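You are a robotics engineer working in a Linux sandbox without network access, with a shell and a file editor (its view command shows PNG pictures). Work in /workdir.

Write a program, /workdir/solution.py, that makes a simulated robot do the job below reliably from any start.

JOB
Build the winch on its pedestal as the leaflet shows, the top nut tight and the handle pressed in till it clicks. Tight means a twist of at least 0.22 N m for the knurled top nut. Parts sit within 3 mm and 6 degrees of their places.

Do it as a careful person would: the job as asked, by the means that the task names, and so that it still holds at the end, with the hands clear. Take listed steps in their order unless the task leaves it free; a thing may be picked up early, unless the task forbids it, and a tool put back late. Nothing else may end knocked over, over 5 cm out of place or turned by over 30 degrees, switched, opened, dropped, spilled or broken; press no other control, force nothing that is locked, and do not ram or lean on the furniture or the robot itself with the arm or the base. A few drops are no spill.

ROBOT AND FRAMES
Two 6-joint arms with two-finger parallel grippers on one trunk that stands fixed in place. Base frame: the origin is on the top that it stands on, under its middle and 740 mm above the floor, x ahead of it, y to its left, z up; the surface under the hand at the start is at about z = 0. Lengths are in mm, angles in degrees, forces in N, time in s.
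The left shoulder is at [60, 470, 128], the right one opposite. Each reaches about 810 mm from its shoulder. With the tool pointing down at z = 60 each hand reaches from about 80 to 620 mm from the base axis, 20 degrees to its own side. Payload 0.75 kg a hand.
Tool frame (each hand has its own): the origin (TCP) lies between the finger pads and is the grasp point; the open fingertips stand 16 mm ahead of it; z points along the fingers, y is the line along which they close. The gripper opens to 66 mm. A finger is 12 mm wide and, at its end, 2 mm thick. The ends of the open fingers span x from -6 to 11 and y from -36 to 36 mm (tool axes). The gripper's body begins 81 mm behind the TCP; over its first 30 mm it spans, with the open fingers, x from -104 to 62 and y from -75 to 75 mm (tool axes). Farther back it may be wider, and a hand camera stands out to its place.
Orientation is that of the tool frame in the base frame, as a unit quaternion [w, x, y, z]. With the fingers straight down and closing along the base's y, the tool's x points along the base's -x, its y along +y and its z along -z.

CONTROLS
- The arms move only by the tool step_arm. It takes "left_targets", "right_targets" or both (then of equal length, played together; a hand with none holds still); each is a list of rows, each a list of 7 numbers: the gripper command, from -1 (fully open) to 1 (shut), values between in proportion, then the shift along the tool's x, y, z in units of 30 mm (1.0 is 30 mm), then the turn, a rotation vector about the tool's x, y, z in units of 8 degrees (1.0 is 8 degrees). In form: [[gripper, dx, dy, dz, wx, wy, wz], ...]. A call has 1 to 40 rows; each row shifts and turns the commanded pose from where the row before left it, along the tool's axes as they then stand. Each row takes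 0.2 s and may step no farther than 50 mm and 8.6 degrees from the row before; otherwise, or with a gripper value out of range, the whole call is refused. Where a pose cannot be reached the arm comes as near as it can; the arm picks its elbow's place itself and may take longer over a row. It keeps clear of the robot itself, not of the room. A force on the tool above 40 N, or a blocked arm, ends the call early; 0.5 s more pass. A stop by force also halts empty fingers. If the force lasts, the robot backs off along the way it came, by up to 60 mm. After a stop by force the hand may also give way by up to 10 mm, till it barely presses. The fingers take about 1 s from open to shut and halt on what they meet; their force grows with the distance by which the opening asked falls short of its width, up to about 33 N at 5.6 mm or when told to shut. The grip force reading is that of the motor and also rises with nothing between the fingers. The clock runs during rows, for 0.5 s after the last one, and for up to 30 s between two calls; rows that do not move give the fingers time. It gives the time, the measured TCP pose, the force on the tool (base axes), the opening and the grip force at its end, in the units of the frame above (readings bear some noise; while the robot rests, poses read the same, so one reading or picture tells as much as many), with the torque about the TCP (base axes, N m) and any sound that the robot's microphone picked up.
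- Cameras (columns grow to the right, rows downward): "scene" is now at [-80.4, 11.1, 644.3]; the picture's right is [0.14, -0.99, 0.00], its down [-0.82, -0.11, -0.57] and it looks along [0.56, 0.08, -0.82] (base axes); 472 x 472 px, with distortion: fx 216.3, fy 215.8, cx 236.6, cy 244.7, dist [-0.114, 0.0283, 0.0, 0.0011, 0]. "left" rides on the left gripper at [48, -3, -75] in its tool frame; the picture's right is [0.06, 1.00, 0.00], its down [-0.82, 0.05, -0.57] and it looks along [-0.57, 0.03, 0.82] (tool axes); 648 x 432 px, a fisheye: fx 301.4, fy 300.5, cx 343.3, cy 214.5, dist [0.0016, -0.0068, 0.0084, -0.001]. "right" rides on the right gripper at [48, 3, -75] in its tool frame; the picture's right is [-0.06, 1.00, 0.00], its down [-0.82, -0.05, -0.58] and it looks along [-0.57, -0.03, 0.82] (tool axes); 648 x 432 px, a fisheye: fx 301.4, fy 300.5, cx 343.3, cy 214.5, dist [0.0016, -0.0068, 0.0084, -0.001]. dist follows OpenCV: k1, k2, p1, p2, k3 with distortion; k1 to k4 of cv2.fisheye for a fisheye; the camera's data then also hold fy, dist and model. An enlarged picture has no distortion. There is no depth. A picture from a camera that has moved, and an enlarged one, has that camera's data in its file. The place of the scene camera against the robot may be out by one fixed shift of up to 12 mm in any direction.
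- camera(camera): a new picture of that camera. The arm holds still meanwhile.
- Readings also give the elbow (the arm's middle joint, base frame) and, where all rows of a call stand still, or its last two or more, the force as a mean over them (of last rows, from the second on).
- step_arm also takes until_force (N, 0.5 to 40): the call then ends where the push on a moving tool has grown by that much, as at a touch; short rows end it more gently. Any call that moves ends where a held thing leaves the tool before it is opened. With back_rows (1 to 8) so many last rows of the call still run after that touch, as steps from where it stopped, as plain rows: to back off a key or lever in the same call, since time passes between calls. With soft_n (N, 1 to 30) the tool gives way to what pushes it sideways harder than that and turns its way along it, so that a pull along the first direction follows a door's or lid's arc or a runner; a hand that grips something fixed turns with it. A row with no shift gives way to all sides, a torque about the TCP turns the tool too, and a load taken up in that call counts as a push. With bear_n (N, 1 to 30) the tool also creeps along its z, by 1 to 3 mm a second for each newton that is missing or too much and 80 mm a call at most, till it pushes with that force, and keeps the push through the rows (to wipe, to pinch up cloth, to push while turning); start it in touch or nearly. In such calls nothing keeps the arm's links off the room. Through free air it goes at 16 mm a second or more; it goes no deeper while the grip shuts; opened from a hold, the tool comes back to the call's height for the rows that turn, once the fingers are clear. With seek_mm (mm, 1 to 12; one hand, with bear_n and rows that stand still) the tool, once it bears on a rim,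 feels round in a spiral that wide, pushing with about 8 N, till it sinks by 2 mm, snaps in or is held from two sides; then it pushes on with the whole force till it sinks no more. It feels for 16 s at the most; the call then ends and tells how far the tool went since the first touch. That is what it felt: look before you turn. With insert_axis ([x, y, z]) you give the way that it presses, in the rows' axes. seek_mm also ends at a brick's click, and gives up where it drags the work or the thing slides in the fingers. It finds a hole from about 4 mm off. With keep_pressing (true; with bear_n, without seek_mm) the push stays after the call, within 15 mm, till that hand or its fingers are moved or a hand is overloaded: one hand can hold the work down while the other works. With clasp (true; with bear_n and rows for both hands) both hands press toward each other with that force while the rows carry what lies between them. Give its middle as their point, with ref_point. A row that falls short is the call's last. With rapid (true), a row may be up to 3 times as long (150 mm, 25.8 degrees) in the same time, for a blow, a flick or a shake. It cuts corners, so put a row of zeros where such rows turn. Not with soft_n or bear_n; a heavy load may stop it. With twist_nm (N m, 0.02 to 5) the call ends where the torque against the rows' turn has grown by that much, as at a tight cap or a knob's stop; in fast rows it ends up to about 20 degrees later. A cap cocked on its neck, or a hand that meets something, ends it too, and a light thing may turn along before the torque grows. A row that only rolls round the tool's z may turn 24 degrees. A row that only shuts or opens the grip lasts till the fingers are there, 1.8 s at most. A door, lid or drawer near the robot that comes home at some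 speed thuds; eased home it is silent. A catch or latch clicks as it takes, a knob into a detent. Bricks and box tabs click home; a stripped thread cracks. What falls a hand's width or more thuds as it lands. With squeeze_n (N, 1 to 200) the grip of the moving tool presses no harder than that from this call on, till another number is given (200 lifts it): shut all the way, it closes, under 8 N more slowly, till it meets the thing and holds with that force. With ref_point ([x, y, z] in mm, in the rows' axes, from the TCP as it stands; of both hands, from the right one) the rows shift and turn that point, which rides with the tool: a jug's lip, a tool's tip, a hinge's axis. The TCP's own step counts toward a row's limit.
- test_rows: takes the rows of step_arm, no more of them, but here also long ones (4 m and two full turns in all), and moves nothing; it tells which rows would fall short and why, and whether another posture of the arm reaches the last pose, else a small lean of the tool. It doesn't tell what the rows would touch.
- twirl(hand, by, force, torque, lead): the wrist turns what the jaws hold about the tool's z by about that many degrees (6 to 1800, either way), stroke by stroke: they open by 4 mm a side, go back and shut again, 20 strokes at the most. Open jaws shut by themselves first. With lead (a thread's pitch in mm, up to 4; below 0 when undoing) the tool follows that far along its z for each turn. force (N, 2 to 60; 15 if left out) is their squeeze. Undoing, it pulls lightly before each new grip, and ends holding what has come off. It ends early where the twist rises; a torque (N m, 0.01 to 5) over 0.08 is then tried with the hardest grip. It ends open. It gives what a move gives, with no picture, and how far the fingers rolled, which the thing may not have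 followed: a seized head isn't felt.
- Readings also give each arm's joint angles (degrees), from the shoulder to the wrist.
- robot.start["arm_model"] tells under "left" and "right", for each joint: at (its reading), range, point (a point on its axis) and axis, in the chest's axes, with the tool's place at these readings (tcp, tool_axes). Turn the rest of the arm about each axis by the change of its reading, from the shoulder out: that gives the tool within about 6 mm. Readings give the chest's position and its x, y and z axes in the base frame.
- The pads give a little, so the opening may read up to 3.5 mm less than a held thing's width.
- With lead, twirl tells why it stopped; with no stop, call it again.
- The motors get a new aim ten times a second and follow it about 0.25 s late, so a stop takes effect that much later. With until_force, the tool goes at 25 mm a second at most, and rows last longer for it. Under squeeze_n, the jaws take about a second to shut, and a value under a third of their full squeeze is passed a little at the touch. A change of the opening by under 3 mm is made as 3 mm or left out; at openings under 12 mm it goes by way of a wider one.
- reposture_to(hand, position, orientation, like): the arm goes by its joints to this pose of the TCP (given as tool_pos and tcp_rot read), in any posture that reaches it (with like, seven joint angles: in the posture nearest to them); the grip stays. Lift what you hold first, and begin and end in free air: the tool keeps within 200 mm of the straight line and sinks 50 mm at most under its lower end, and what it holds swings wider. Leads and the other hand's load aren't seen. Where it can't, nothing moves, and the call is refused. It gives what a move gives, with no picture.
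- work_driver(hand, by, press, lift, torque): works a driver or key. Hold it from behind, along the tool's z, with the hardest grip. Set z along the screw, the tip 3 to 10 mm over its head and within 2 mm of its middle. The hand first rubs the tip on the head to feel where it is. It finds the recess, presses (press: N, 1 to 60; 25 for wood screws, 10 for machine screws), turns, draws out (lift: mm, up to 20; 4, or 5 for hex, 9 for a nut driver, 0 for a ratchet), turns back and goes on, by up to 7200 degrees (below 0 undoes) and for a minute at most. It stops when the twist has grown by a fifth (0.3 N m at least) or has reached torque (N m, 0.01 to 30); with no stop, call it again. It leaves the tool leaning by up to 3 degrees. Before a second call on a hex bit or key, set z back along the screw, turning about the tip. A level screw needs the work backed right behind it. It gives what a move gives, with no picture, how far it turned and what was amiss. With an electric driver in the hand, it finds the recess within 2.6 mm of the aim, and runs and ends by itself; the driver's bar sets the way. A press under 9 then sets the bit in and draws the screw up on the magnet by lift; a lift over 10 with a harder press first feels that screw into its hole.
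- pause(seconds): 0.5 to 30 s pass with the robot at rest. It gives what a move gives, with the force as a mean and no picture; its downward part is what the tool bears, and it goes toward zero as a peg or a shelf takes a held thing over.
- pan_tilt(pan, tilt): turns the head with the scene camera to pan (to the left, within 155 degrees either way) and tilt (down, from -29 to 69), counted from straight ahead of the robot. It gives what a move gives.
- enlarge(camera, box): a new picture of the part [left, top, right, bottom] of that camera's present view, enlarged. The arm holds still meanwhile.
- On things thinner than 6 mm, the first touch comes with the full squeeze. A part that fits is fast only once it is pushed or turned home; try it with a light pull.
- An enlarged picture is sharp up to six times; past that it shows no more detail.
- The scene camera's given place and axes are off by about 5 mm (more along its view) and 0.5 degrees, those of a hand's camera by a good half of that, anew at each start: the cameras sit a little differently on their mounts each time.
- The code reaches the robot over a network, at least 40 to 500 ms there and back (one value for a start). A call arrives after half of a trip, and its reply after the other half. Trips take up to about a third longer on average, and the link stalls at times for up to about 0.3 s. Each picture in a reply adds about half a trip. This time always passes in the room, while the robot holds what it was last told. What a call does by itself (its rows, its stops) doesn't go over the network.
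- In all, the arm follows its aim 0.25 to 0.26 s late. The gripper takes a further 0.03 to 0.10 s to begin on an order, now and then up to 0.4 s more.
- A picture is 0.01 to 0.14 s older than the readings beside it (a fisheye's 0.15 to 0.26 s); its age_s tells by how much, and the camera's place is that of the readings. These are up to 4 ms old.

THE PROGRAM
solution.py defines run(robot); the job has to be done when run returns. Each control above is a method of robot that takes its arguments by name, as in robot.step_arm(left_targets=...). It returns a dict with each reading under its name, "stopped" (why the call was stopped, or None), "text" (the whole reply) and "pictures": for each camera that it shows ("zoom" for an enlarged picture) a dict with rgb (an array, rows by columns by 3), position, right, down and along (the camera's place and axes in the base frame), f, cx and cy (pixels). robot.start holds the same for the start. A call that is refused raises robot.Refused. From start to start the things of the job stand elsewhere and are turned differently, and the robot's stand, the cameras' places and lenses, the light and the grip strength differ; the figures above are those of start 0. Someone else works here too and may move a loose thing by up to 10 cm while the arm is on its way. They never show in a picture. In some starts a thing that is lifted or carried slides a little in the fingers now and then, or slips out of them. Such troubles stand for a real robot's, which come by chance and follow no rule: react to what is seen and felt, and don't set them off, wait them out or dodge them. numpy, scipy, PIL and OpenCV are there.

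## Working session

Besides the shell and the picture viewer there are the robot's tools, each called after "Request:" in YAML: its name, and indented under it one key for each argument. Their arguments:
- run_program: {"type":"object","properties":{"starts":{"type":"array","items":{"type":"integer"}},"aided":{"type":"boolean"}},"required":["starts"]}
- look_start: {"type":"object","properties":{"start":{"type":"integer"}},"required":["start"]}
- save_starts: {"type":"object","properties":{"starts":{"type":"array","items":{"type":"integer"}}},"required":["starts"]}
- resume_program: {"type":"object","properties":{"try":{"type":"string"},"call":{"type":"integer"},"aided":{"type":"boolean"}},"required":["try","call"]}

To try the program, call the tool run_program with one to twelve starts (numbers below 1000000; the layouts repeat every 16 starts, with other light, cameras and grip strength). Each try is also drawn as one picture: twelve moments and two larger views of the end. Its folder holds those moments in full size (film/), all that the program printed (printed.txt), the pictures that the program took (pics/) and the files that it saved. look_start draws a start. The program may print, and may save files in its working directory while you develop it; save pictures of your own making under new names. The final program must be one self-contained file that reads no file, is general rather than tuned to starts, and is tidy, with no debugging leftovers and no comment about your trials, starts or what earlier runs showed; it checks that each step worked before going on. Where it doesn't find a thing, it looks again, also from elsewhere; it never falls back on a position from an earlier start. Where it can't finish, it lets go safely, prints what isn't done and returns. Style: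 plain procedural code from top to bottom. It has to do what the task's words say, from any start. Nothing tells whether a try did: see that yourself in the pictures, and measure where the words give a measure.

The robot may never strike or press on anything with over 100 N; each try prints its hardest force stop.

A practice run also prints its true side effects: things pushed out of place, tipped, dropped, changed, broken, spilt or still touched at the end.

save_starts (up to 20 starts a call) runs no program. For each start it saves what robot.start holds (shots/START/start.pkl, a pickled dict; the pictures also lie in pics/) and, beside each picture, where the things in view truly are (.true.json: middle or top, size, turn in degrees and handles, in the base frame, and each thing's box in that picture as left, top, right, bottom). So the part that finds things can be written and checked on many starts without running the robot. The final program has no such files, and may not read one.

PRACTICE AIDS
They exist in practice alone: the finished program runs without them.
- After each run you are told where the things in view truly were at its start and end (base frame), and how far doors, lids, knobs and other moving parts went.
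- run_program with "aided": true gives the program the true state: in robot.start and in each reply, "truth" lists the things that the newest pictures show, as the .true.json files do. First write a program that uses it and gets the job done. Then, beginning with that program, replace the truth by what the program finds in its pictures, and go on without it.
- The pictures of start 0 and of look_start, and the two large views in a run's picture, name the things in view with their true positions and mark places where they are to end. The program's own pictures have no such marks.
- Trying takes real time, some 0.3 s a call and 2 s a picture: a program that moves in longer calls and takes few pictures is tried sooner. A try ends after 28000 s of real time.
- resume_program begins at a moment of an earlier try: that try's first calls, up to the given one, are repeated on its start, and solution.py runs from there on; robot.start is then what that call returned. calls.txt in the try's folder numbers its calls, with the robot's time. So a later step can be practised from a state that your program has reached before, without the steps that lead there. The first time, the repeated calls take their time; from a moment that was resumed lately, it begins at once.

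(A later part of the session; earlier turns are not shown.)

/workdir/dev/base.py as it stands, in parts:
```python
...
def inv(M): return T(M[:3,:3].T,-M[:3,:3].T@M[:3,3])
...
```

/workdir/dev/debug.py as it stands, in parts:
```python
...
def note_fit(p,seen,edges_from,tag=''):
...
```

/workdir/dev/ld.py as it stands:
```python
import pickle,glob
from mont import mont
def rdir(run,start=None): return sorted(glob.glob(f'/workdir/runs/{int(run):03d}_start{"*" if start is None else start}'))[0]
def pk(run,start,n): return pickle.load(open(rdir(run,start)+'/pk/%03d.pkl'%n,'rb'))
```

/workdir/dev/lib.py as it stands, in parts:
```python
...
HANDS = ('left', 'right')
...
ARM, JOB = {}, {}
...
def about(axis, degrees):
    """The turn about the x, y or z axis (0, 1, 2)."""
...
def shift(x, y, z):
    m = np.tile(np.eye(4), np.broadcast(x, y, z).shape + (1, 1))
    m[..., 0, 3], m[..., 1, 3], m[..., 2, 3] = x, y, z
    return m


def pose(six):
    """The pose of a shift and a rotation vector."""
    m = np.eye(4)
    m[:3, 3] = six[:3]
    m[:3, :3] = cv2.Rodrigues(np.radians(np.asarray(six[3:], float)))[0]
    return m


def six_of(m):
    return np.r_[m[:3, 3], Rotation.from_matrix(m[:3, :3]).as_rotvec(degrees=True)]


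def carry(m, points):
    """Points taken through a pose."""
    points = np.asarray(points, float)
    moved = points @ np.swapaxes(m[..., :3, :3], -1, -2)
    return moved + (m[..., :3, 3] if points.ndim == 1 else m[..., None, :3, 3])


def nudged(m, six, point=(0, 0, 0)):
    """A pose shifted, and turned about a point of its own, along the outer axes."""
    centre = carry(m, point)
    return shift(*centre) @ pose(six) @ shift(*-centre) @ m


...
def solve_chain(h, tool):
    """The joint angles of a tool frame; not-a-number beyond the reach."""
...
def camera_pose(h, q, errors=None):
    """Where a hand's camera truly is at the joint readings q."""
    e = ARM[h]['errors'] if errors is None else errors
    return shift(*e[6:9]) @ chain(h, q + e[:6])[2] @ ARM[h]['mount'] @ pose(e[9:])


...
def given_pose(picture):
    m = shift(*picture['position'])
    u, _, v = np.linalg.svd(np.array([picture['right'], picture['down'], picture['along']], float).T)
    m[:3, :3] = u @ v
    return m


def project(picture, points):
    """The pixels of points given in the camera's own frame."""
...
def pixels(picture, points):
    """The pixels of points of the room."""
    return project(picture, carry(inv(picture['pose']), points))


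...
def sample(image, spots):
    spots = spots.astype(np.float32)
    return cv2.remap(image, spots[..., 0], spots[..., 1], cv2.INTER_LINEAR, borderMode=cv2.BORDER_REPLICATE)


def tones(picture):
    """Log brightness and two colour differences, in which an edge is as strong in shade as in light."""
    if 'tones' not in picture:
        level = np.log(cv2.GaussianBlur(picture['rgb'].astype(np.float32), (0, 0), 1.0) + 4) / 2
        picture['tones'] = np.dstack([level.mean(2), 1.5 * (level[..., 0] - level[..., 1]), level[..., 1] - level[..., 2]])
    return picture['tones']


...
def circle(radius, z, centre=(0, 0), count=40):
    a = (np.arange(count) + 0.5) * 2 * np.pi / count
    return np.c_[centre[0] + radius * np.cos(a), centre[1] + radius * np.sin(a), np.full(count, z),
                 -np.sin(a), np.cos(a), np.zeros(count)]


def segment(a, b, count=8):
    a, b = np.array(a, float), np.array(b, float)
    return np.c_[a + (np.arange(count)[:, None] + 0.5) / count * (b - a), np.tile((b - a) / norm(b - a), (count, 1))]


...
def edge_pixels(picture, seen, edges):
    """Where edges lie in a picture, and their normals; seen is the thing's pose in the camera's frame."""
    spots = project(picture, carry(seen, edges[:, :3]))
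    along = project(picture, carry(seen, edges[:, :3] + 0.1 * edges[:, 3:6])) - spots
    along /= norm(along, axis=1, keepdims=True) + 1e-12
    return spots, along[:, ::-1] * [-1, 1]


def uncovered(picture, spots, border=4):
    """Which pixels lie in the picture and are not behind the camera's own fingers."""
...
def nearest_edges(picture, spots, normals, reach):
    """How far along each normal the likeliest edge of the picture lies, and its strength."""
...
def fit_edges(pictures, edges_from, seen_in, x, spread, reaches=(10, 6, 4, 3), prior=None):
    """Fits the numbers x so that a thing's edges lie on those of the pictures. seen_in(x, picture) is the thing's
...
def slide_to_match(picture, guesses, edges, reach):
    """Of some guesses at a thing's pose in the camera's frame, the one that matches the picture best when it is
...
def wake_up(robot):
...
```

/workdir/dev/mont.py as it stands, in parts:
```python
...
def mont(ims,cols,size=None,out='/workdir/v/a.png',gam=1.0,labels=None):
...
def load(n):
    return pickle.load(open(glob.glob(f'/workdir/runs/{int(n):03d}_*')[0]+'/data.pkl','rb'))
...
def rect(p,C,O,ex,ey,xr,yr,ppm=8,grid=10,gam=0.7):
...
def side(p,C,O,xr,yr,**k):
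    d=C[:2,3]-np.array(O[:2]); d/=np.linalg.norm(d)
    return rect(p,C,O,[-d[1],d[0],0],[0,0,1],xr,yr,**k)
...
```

View /workdir/v/a.png

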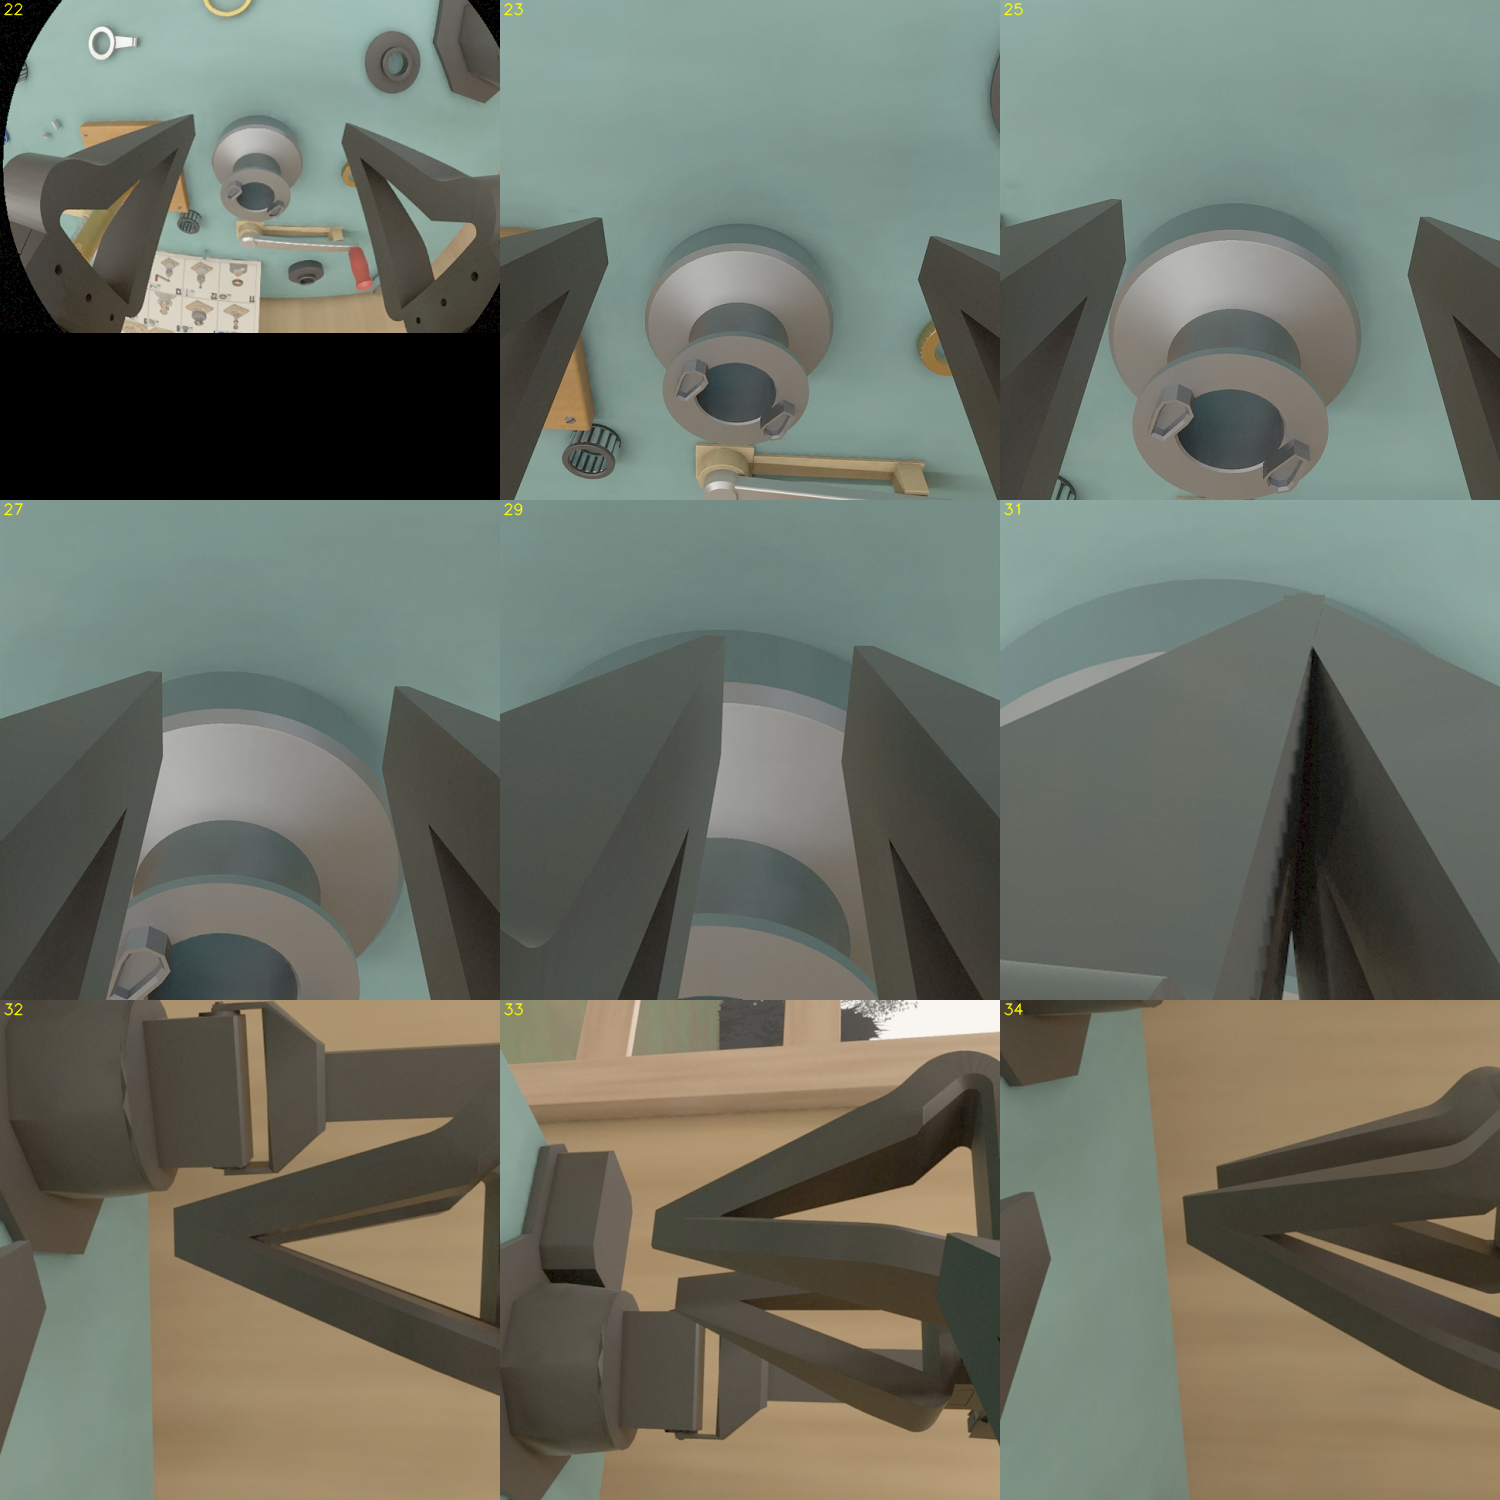

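```bash
cd /workdir/dev; cat > fing.py <<'E'
from lib import *
from ld import *
import lib
sets=[]
for s in (2,3,4):
    st=pickle.load(open(f'/workdir/shots/{s}/start.pkl','rb'))
    class R: start=st
    wake_up(R)
    L=[pickle.load(open(f,'rb')) for f in sorted(glob.glob(rdir(12,s)+'/pk/[0-9]*.pkl'))]
    errs=[l for l in open(rdir(12,s)+'/log.txt') if ' arm ' in l]
    for h in HANDS:
        e=np.array([l for l in errs if h in l][-1].split('[')[2].split(']')[0].split(),float)
        fe=[i for i,p in enumerate(L) if p['camera']==h and 'model' in p]
        P=[L[i+1] for i in fe if L[i+1]['width']>5]
        for p in P: p['fingers']=np.zeros(p['rgb'].shape[:2],np.uint8)
        sets.append(dict(s=s,h=h,P=P,eye0=ARM[h]['mount']@pose(e[9:]),given=ARM[h]['mount']))
        print(s,h,[p['width'] for p in P])
V0=np.array([8,-3,0.,-20,2,8,2,20,15.,16])
def edges(V,w):
    xa,xb,y0,xc,yc,xo,t,xd,yd,zb=V
    E=[]
    for s in(-1,1):
        Y=lambda y:s*(w/2+y)
        E+=[segment((xa,Y(y0),16),(xb,Y(y0),zb),14)[1:-1],segment((xb,Y(y0),zb),(xc,Y(yc),-30),30)[1:20],segment((xo,Y(t),16),(xd,Y(yd),-20),24)[2:20],segment((xa,Y(y0),16),(xo,Y(t),16),5)[1:-1]]
    return np.vstack(E)
for S in sets:
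    p=S['P'][0]; seen=inv(S['eye0']); E=edges(V0,p['width'])
    i,d,m=slide_to_match(p,[seen],E,40); seen=shift(*(d*100/p['f']),0)@seen
    x,sh,n,_=fit_edges(S['P'][:1],lambda e,p:edges(V0,p['width']),lambda x,p:nudged(seen,x),np.zeros(6),[5]*3+[2]*3,(25,15,10)); S['seen']=nudged(seen,x)
V=V0.copy()
for R in (25,16,10,6,4,3):
    obs=[]
    for k,S in enumerate(sets):
        for p in S['P']:
            E=edges(V,p['width']); u,n=edge_pixels(p,S['seen'],E); ok=uncovered(p,u,R+3); d,st=nearest_edges(p,u,n,R); ok&=st>.006
            obs.append((k,p,ok,(u+d[:,None]*n)[ok],n[ok]))
    def res(x):
        out=[]
        for k,p,ok,u,n in obs:
            out.append(((project(p,carry(nudged(sets[k]['seen'],x[10+6*k:16+6*k]),edges(x[:10],p['width'])[ok,:3]))-u)*n).sum(1))
        for k,S in enumerate(sets):
            out.append(six_of(S['eye0']@nudged(S['seen'],x[10+6*k:16+6*k]))/[1,1,3,.5,.5,3])
        out.append((x[:10]-V0)/[5,5,5,5,5,5,5,2,5,2]); out.append([(x[5]-x[0])*10])
        return np.concatenate(out)
    o=least_squares(res,np.r_[V,np.zeros(6*len(sets))],loss='cauchy',f_scale=R/5); V=o.x[:10]
    for k,S in enumerate(sets): S['seen']=nudged(S['seen'],o.x[10+6*k:16+6*k])
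    print(R,V,np.median(abs(o.fun)))
for S in sets: print(S['s'],S['h'],six_of(S['eye0']@S['seen']),six_of(S['given']@S['seen']))
os.chdir('/tmp'); ims=[]
for S in sets[:2]:
    for p in S['P'][::3]+S['P'][1:2]:
        note_fit(p,S['seen'],lambda e,p:edges(V,p['width'])); ims.append(p['drawn'][:,:,::-1])
mont(ims,3,450)
E
python fing.py
```

```text
2 left [66.0, 45.0, 25.0, 10.0]
2 right [66.0, 45.0, 25.0, 10.0]
3 left [65.9, 45.0, 25.0, 9.9]
3 right [65.9, 45.0, 25.0, 9.9]
4 left [66.0, 45.0, 25.0, 10.0]
4 right [66.0, 45.0, 25.0, 10.0]
25 [  8.57  -1.7   -0.08 -18.31   4.31   7.6    3.4   24.39   3.04  15.87] 0.569733833749237
16 [  8.95  -1.47  -0.1  -18.19   4.53   7.5    4.53  22.31   0.27  16.05] 0.45483251419479503
10 [  9.03  -1.56  -0.1  -18.01   4.49   7.34   4.22  21.46   1.98  16.07] 0.4304839127037239
6 [  8.94  -1.59  -0.11 -18.12   4.52   7.46   3.93  20.2    4.79  16.03] 0.32536108354033594
4 [  9.05  -1.43  -0.11 -17.94   4.52   7.83   3.44  18.76   9.02  16.04] 0.28044649323405996
3 [  8.44  -1.94  -0.11 -18.45   4.52   7.56   2.9   16.57  13.42  16.03] 0.23524811122208078
2 left [ 1.26 -0.31  0.45  0.19 -0.14  0.18] [ 2.14  2.27 -1.77  0.12 -0.35 -0.05]
2 right [-0.04  1.17  1.23 -0.19 -0.04  0.32] [ 0.29  3.86 -0.72 -0.38  0.13 -0.17]
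3 left [-0.46 -0.93  0.47  0.14  0.13 -0.32] [ 2.45 -2.45 -0.55  0.48 -0.02 -0.16]
3 right [ 1.21  1.23  0.85 -0.19 -0.09 -0.44] [ 0.03 -1.1  -0.85 -0.37 -0.17 -0.1 ]
4 left [ 2.43  0.1   1.44 -0.16 -0.04  0.26] [ 2.15  0.09 -0.34  0.   -0.13  0.23]
4 right [-0.78  0.16  0.1  -0.17  0.33 -0.27] [ 0.65  1.61  0.92 -0.1   0.15 -0.58]
```

View /workdir/v/a.png

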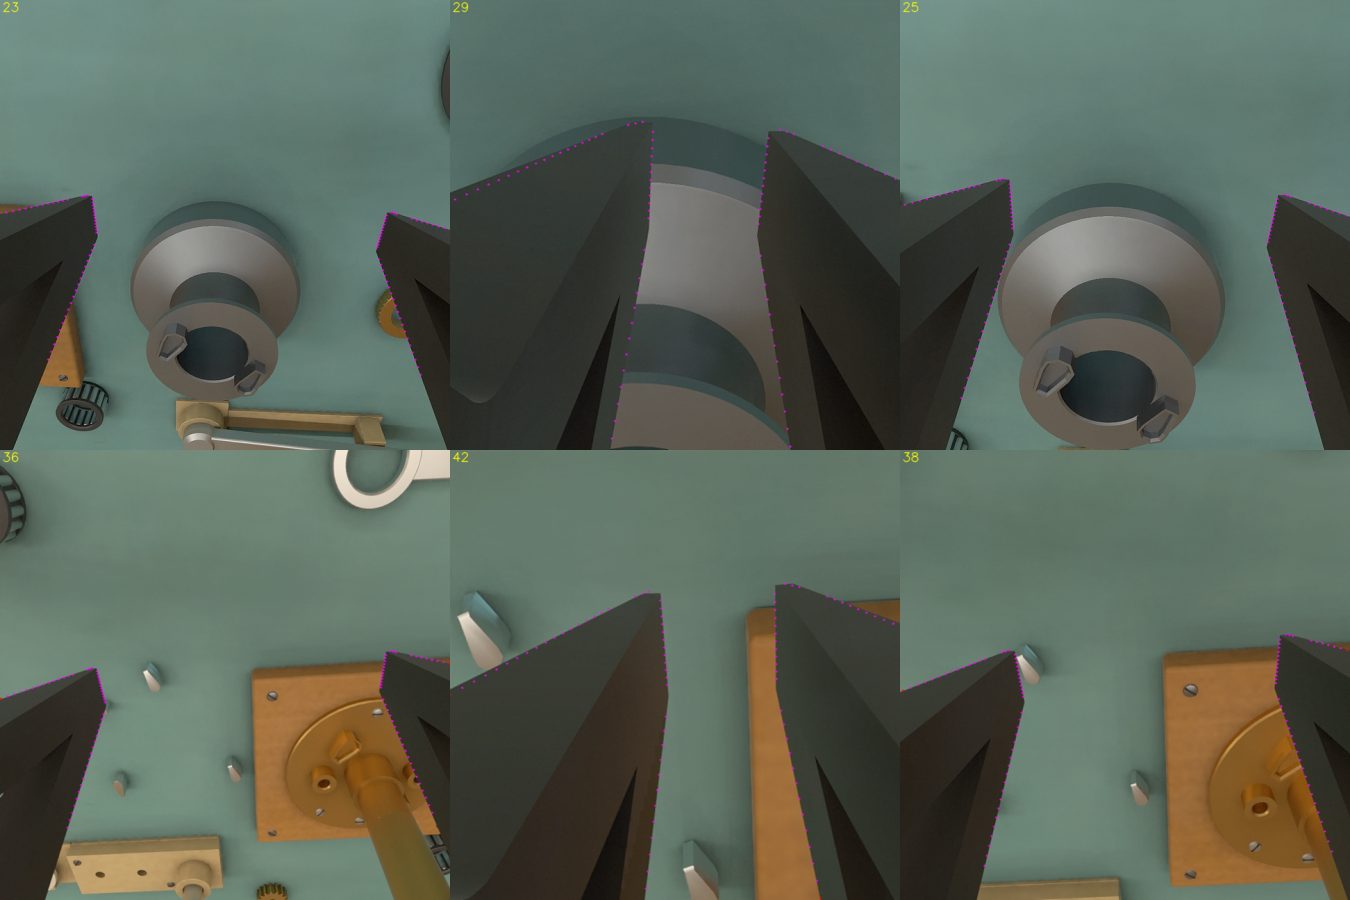

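```bash
cd /workdir/dev; sed -i 's/^V0=.*/V0=np.array([8.5,-1.9,-0.1,-18.4,4.5,8.5,1.5,22,14.,16])/; s/for R in (25,16,10,6,4,3):/for R in (25,25,16,16,10,10,6,6,4,3):/; s/(x\[5\]-x\[0\])\*10/(x[5]-x[0])*30/; s/\[5,5,5,5,5,5,5,2,5,2\]/[5,5,5,5,5,5,5,1,5,2]/' fing.py; python fing.py | tail -16
```

```text
25 [  9.04  -0.97  -0.1  -17.41   4.52   9.08  -0.8   14.96  57.46  16.05] 0.34299708849201727
25 [  8.79  -1.08  -0.11 -17.63   4.55   8.74   4.71  20.13 -57.44  16.07] 0.21407364838974494
16 [  9.36  -1.21  -0.1  -17.76   4.55   7.69  -3.55  21.05 -45.96  16.07] 0.25335590860509444
16 [  5.03  -1.62  -0.1  -18.22   4.55   7.    -8.83  23.41  -5.59  16.08] 0.2895437521926444
10 [  5.63  -1.69  -0.11 -18.32   4.56   6.54  -7.82  23.61  -6.44  16.1 ] 0.26931303096349
10 [  6.27  -1.7   -0.11 -18.31   4.55   6.29  -8.05  23.7   -6.53  16.08] 0.25790455923968536
6 [  6.14  -1.81  -0.11 -18.44   4.56   6.15  -8.11  23.65  -6.53  16.08] 0.22863562870420107
6 [  6.14  -1.81  -0.11 -18.44   4.56   6.15  -8.11  23.65  -6.56  16.07] 0.2278313403200765
4 [  6.01  -1.96  -0.11 -18.62   4.56   6.01  -8.13  23.42  -6.51  16.08] 0.19681644495154696
3 [  5.98  -2.02  -0.11 -18.67   4.56   5.98  -8.1   23.36  -6.47  16.08] 0.1699308128204681
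2 left [ 1.3  -0.32  0.36  0.14 -0.36  0.06] [ 2.18  2.26 -1.85  0.07 -0.56 -0.17]
2 right [ 0.06  1.2   1.19 -0.07 -0.14  0.53] [ 0.39  3.9  -0.76 -0.26  0.03  0.04]
3 left [-0.37 -0.93  0.44  0.12  0.36 -0.37] [ 2.53 -2.45 -0.58  0.47  0.21 -0.21]
3 right [ 1.34  1.23  0.9  -0.18  0.07 -0.39] [ 0.16 -1.11 -0.8  -0.36 -0.01 -0.05]
4 left [ 2.51  0.09  1.41 -0.21 -0.18  0.17] [ 2.23  0.08 -0.37 -0.04 -0.28  0.14]
4 right [-0.68  0.19  0.11 -0.08  0.2  -0.09] [ 0.75  1.63  0.93 -0.01  0.02 -0.39]
```

```bash
cd /workdir/dev; sed -i 's/\[5,5,5,5,5,5,5,1,5,2\]/[5,5,5,5,5,5,5,5,5,2]/; s/out.append(\[(x\[5\]-x\[0\])\*30\])/pass/; s/xa,xb,y0,xc,yc,xo,t,xd,yd,zb=V/xa,xb,y0,xc,yc,xo,t,xd,yd,zb=V; xo=xa; t=1.5; yd=float(os.environ["YD"])/' fing.py; for y in 12 16 20; do YD=$y python fing.py | tail -7; done
```

```text
3 [  8.93  -1.    -0.1  -17.54   4.52   8.5    1.5   17.99  14.    15.88] 0.24526024660340115
2 left [ 0.32 -0.31  0.57  0.2  -0.29  0.18] [ 1.19  2.27 -1.65  0.12 -0.5  -0.05]
2 right [-0.96  1.16  1.37 -0.19 -0.22  0.34] [-0.63  3.86 -0.57 -0.38 -0.05 -0.15]
3 left [-1.44 -0.9   0.56  0.21  0.2  -0.27] [ 1.47 -2.43 -0.47  0.55  0.05 -0.11]
3 right [ 0.29  1.23  1.02 -0.22 -0.21 -0.47] [-0.89 -1.12 -0.67 -0.4  -0.29 -0.14]
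4 left [ 1.49  0.11  1.57 -0.14 -0.12  0.27] [ 1.21  0.1  -0.21  0.02 -0.21  0.24]
4 right [-1.73  0.17  0.21 -0.17  0.19 -0.24] [-0.3   1.61  1.03 -0.11 -0.   -0.55]
3 [  8.06  -1.87  -0.1  -18.35   4.51   8.5    1.5   15.74  14.    15.89] 0.2377395567815239
2 left [ 1.19 -0.31  0.59  0.18 -0.3   0.18] [ 2.06  2.27 -1.63  0.11 -0.51 -0.04]
2 right [-0.12  1.16  1.34 -0.21 -0.1   0.3 ] [ 0.21  3.86 -0.61 -0.4   0.07 -0.19]
3 left [-0.56 -0.91  0.57  0.17  0.13 -0.29] [ 2.35 -2.44 -0.45  0.51 -0.02 -0.13]
3 right [ 1.14  1.23  1.   -0.2  -0.11 -0.46] [-0.04 -1.11 -0.7  -0.38 -0.19 -0.12]
4 left [ 2.35  0.11  1.58 -0.16 -0.13  0.27] [ 2.07  0.1  -0.2   0.   -0.22  0.25]
4 right [-0.87  0.16  0.19 -0.18  0.28 -0.27] [ 0.56  1.6   1.01 -0.11  0.09 -0.58]
3 [  8.14  -1.87  -0.11 -18.43   4.53   8.5    1.5   14.29  14.    16.07] 0.22504665739539478
2 left [ 1.21 -0.3   0.43  0.22 -0.26  0.21] [ 2.09  2.28 -1.78  0.15 -0.47 -0.02]
2 right [-0.11  1.18  1.19 -0.14  0.1   0.38] [ 0.22  3.88 -0.76 -0.33  0.27 -0.11]
3 left [-0.53 -0.93  0.43  0.12  0.13 -0.34] [ 2.38 -2.46 -0.59  0.47 -0.02 -0.18]
3 right [ 1.14  1.23  0.82 -0.2  -0.05 -0.43] [-0.04 -1.11 -0.88 -0.38 -0.13 -0.1 ]
4 left [ 2.38  0.11  1.43 -0.15 -0.12  0.27] [ 2.09  0.1  -0.34  0.02 -0.21  0.24]
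4 right [-0.85  0.16  0.06 -0.17  0.26 -0.26] [ 0.58  1.61  0.88 -0.1   0.07 -0.57]
```

```bash
cd /workdir/dev; cat > m7.py <<'E'
from lib import *
from ld import *
from mont import load,rect,side
class R: start=pickle.load(open('/workdir/shots/2/start.pkl','rb'))
wake_up(R)
A=pickle.load(open(rdir(12,2)+'/arms.pkl','rb'))
for h in HANDS: ARM[h].update(A[h])
JOB['pedestal']=shift(330,-50,0)
P=load(7)['pics']
for i,p in enumerate(P):
    h=p['camera']=p['cam']; p['n']=i
    if h in ARM:
        q=solve_chain(h,given_pose(p)@inv(ARM[h]['mount'])); p['pose']=camera_pose(h,q); p['width']=p['r'][h+'_grip_width']
def rays(p,uv):
    d=np.c_[(np.array(uv,float).reshape(-1,2)-[p['cx'],p['cy']])/p['f'],np.ones(np.size(uv)//2)]; return d@p['pose'][:3,:3].T
def hit(p,uv,z):
    d=rays(p,uv); o=p['pose'][:3,3]; return o+d*((z-o[2])/d[:,2:])
def radial(p,c,z,r0,r1):
    r=np.arange(r0,r1,.05); a=np.radians(np.arange(0,360,3))
    X=np.stack([c[0]+np.outer(np.cos(a),r),c[1]+np.outer(np.sin(a),r),np.full((len(a),len(r)),z)],-1)
    S=sample(tones(p),pixels(p,X)); g=np.median(norm(S[:,4:]-S[:,:-4],axis=2),0)*5; r=r[2:-2]
    return [(round(r[i],2),round(float(g[i]),2)) for i in range(3,len(g)-3) if g[i]==g[i-3:i+4].max() and g[i]>.04]
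def ringfit(p,c,z,r):
    f=lambda x,p:inv(p['pose'])@shift(x[0],x[1],0)
    seen=f(c,p); E=circle(r,z); i,d,m=slide_to_match(p,[seen],E,60); c=hit(p,pixels(p,np.r_[c[:2],z])+d,z)[0]
    x,sh,n,_=fit_edges([p],lambda e,p:circle(r,z,count=90),lambda x,p:f(x,p)@shift(0,0,x[2]),[c[0],c[1],0],[9,9,9],(10,6,4,3)); return x,sh
if __name__=='__main__':
    tr={}
    for p in P:
        for t in p['truth'] or []: tr[(t['name'],tuple(t['centre']))]=t
    for k,t in tr.items(): print(k,t['size'],t['yaw'])
    for i,c,z,r in((29,(139,-280),24,21),(33,(267,-442),10,20.5),(37,(319,-367),30,3),(65,(146,311),15,22),(69,(88,103),9,27.5),(63,(610,273),34,22),(53,(299,147),87,37.5)):
        x,sh=ringfit(P[i],c,z,r); print(i,P[i]['tag'],x-[*c,0],sh,P[i]['pose'][2,3],radial(P[i],x,z,1,r*2.1))
E
python m7.py | sed 's/np.float64//g'
```

```text
('gear pin', (319.0, -367.0, 15.0)) [8.0, 8.0, 30.0] 167.0
('gear', (540.0, -288.0, 6.0)) [32.0, 32.0, 12.0] -173.0
('gear pin', (545.0, 47.0, 15.0)) [8.0, 8.0, 30.0] -89.0
('gear', (507.0, -121.0, 6.0)) [32.0, 32.0, 12.0] -17.0
('pawl', (272.0, -248.0, 7.0)) [17.0, 8.0, 14.0] 91.0
('pawl', (344.0, -246.0, 7.0)) [17.0, 8.0, 14.0] 6.0
('pawl', (334.0, -152.0, 7.0)) [17.0, 8.0, 14.0] -161.0
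('pawl', (250.0, -204.0, 7.0)) [17.0, 8.0, 14.0] -159.0
('drum washer', (445.0, -354.0, 15.0)) [50.0, 50.0, 5.0] -90.0
('roller cage', (441.0, 31.0, 12.0)) [42.0, 42.0, 24.0] -104.0
('roller cage', (139.0, -280.0, 12.0)) [42.0, 42.0, 24.0] -128.0
('spacer', (267.0, -442.0, 5.0)) [41.0, 41.0, 10.0] -159.0
('drum', (299.0, 147.0, 50.0)) [120.0, 120.0, 99.0] 152.0
('stripper ring', (88.0, 103.0, 5.0)) [55.0, 55.0, 9.0] 174.0
('flat jaw', (146.0, 311.0, 8.0)) [84.0, 84.0, 15.0] 63.0
('feeder arm', (134.0, -49.0, 5.0)) [46.0, 80.0, 9.0] 173.0
('deep jaw', (610.0, 273.0, 17.0)) [84.0, 84.0, 34.0] 4.0
('spindle', (445.0, -195.0, 65.0)) [25.0, 25.0, 122.0] -90.0
('knurled top nut', (317.0, 301.0, 6.0)) [50.0, 50.0, 12.0] -107.0
('lock-in handle', (460.0, 236.0, 69.0)) [224.0, 32.0, 122.0] 90.0
('leaflet', (665.0, -44.0, 133.0)) [420.0, 193.0, 265.0] -90.0
('steel parts dish', (670.0, 550.0, 21.0)) [150.0, 146.0, 42.0] -90.0
29 cage -90 89 [ 0.74 -0.91 -1.36] 1.0 178.73763613514853 [((10.8), 0.04), ((11.2), 0.05), ((11.4), 0.05), ((11.75), 0.05), ((13.0), 0.24), ((14.15), 0.4), ((15.2), 0.86), ((16.25), 0.92), ((20.45), 0.83), ((20.8), 1.25)]
33 spacer -90 89 [ 0.6  -0.17 -0.54] 1.0 176.0424917050925 [((9.55), 0.04), ((9.85), 0.04), ((10.05), 0.04), ((11.2), 0.04), ((11.9), 0.05), ((12.25), 0.05), ((12.45), 0.05), ((12.65), 0.05), ((13.2), 0.06), ((13.4), 0.06), ((13.75), 0.06), ((14.45), 0.24), ((15.2), 0.47), ((16.35), 0.52), ((20.0), 0.46), ((20.4), 0.69), ((21.15), 0.04), ((21.35), 0.04)]
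37 pin -90 89 [1.07 0.04 0.69] 1.0 165.31132017555447 [((3.0), 1.19), ((4.0), 0.88), ((4.65), 0.05), ((5.05), 0.04)]
65 flat 90 89 [ 1.99  1.07 -1.83] 1.0 181.16562503580522 [((13.2), 0.05), ((13.9), 0.09), ((15.4), 0.67), ((16.35), 0.79), ((20.95), 0.67), ((21.75), 0.52), ((39.3), 0.42), ((39.55), 0.41)]
69 ring 90 89 [ 1.56  1.43 -1.76] 1.0 183.75131631676086 [((21.05), 0.41), ((21.5), 0.37), ((22.05), 0.65), ((23.25), 0.62), ((27.3), 1.08)]
63 deep 135 70 [ 1.87 -1.8  -0.12] 0.9777777777777777 178.79913293468147 [((3.65), 0.04), ((4.15), 0.04), ((5.0), 0.04), ((5.5), 0.05), ((5.85), 0.05), ((6.4), 0.06), ((7.0), 0.06), ((7.6), 0.06), ((8.1), 0.08), ((8.55), 0.09), ((8.9), 0.08), ((9.45), 0.11), ((9.65), 0.11), ((10.35), 0.07), ((10.8), 0.07), ((11.7), 0.07), ((12.1), 0.06), ((12.3), 0.06), ((13.0), 0.06), ((13.35), 0.06), ((13.7), 0.07), ((14.0), 0.06), ((14.25), 0.06), ((15.45), 0.66), ((16.4), 0.17), ((21.05), 0.07), ((21.3), 0.07), ((22.0), 0.28), ((23.05), 0.05), ((23.7), 0.05), ((24.1), 0.05), ((24.45), 0.05), ((24.75), 0.05), ((25.1), 0.05), ((25.95), 0.04)]
53 drum 90 89 [ 2.22 -7.16  0.69] 0.25842696629213485 256.3731409683957 [((9.25), 0.07), ((14.7), 0.06), ((14.9), 0.06), ((15.25), 0.07), ((15.65), 0.08), ((16.15), 0.07), ((16.85), 0.04), ((17.05), 0.04)]
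```

```bash
cd /workdir/dev; cat > /tmp/a.py <<'E'
import sys; sys.path.insert(0,'/workdir/dev')
from m7 import *
ims=[side(P[59],P[59]['pose'],(300.5,147.5,0),(-70,70),(-10,110),ppm=5),
 rect(P[53],P[53]['pose'],(300.5,147.5,99),(1,0,0),(0,1,0),(-50,50),(-50,50),ppm=6),
 side(P[51],P[51]['pose'],(445.5,-195,0),(-40,40),(0,135),ppm=4.5),
 side(P[79],P[79]['pose'],(460,236,0),(-130,130),(-10,140),ppm=2.7),
 rect(P[73],P[73]['pose'],(134,-49,9),(1,0,0),(0,1,0),(-40,40),(-55,55),ppm=5.5),
 rect(P[43],P[43]['pose'],(445.5,-354,17),(1,0,0),(0,1,0),(-50,50),(-45,195),ppm=2.5)]
mont(ims,3)
E
python /tmp/a.py
```

```text
(no output)
```

View /workdir/v/a.png

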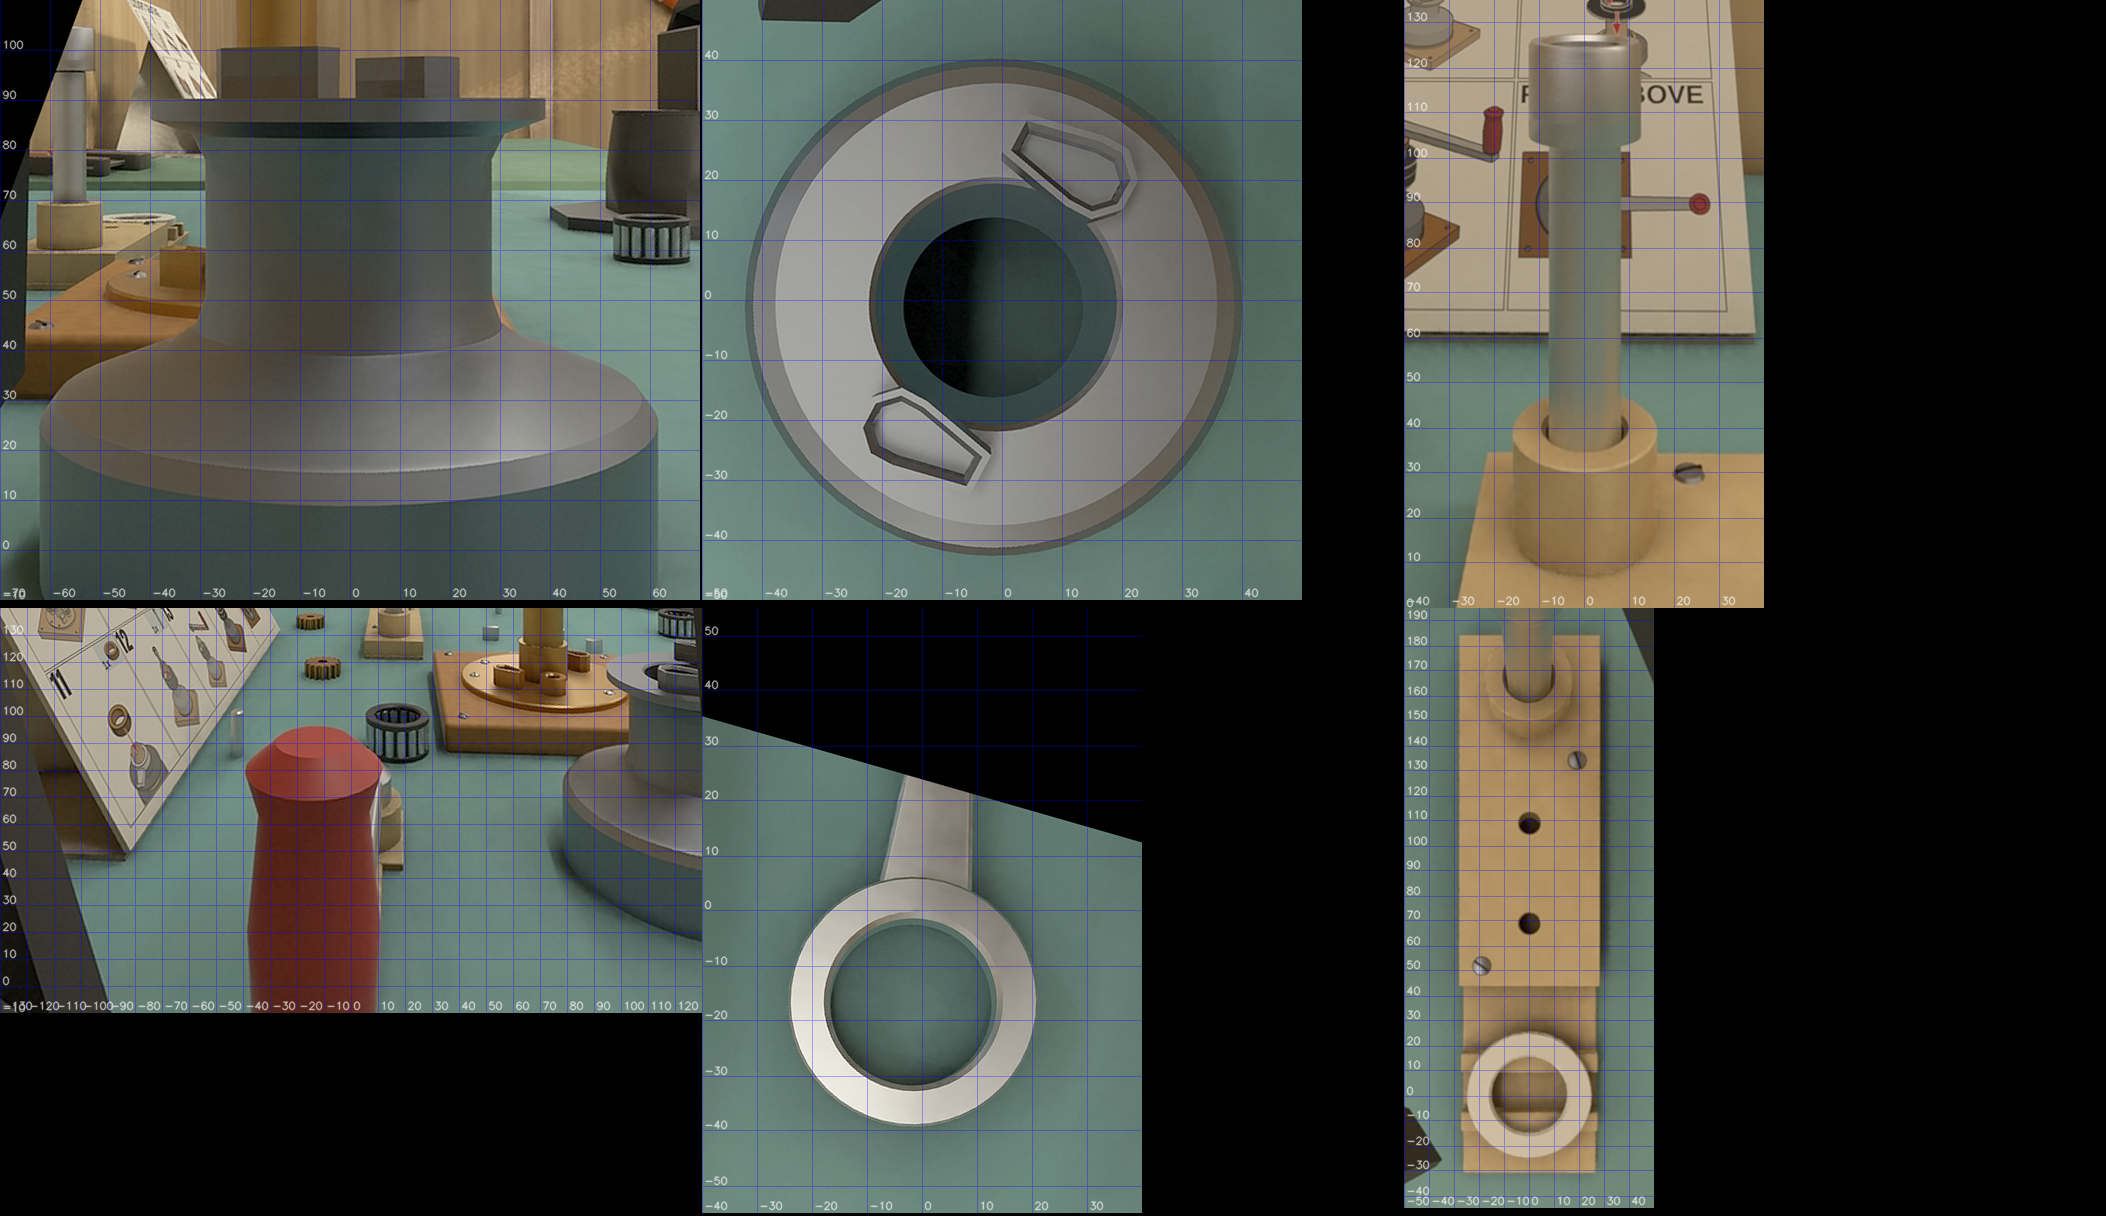

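```bash
cd /workdir/dev; cat > /tmp/a.py <<'E'
import sys; sys.path.insert(0,'/workdir/dev')
from m7 import *
for i,c,z,r in((71,(317,301),12,24.3),(43,(445,-354),17,25),(39,(540,-288),12,4.3),(49,(445,-195),126,12),(73,(132,-66),9,22.6),(53,(299,146),90,39)):
    x,sh=ringfit(P[i],c,z,r); print(i,P[i]['tag'],x,sh,P[i]['pose'][2,3],[(float(a),b) for a,b in radial(P[i],x,z,1,r*1.2 if r>5 else 18) if b>.12])
    if i==39: g=x
    if i==53: d=x
    if i==73: f=x
p=P[35]; c=hit(p,[(380,330)],14)[0]; print(c)
t=[t for t in p['truth'] if t['name']=='pawl' and norm(np.array(t['centre'][:2])-c[:2])<20][0]; print(t)
a=about(2,t['yaw'])
ims=[rect(p,p['pose'],c,a[:3,0],a[:3,1],(-12,12),(-12,12),ppm=25,grid=2,gam=1)]
a=about(2,-173); ims+=[rect(P[39],P[39]['pose'],(g[0],g[1],12),a[:3,0],a[:3,1],(-3,18),(-10,11),ppm=28,grid=2)]
a=about(2,152); ims+=[rect(P[53],P[53]['pose'],(d[0],d[1],99+d[2]),a[:3,0],a[:3,1],(-40,40),(-40,40),ppm=7.5,grid=5)]
p=P[75]; a=about(2,173); ims+=[rect(p,p['pose'],(f[0],f[1],9),a[:3,0],a[:3,1],(-40,40),(-65,30),ppm=6,grid=5)]
p=P[77]; ims+=[rect(p,p['pose'],(460,236,50),(0,1,0),(-1,0,0),(-125,125),(-40,40),ppm=2.4,grid=10)]
p=P[81]; ims+=[rect(p,p['pose'],(460,236,0),(0,1,0),(0,0,1),(-125,125),(-10,140),ppm=2.4,grid=10)]
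mont(ims,3)
E
python /tmp/a.py
```

```text
71 nut 90 89 [319.74 300.86   3.12] 0.9 184.16190706454393 [(13.65, 0.19), (15.25, 0.99), (16.3, 0.82), (24.95, 0.8)]
43 rack -90 89 [ 445.41 -353.49    0.48] 1.0 277.8760909661074 [(15.0, 0.27), (25.15, 0.25)]
39 gear -90 89 [ 540.03 -287.37   -3.37] 0.9555555555555556 171.7163854466606 [(1.35, 0.19), (1.75, 0.21), (2.25, 0.22), (3.0, 0.26), (3.25, 0.29), (4.05, 1.48), (13.15, 0.15), (15.6, 0.16), (15.8, 0.16)]
49 spindle -90 89 [ 445.26 -194.53    0.24] 1.0 269.23138112037054 [(8.6, 0.4), (9.7, 0.54), (12.0, 0.51)]
73 feeder 90 89 [132.46 -65.31  -1.72] 1.0 178.69135285190342 [(15.0, 0.5), (16.25, 0.66), (22.45, 0.73)]
53 drum 90 89 [299.65 147.07  -0.27] 1.0 256.3731409683957 [(15.2, 0.17), (16.1, 0.14), (21.2, 0.46), (22.35, 0.59), (38.95, 0.33), (42.1, 0.14), (43.15, 0.17)]
[ 272.3  -249.38   14.  ]
{'name': 'pawl', 'centre': [272.0, -248.0, 7.0], 'size': [17.0, 8.0, 14.0], 'yaw': 91.0, 'tilt': 0, 'foot_top_z': [0.0, 14.0]}
```

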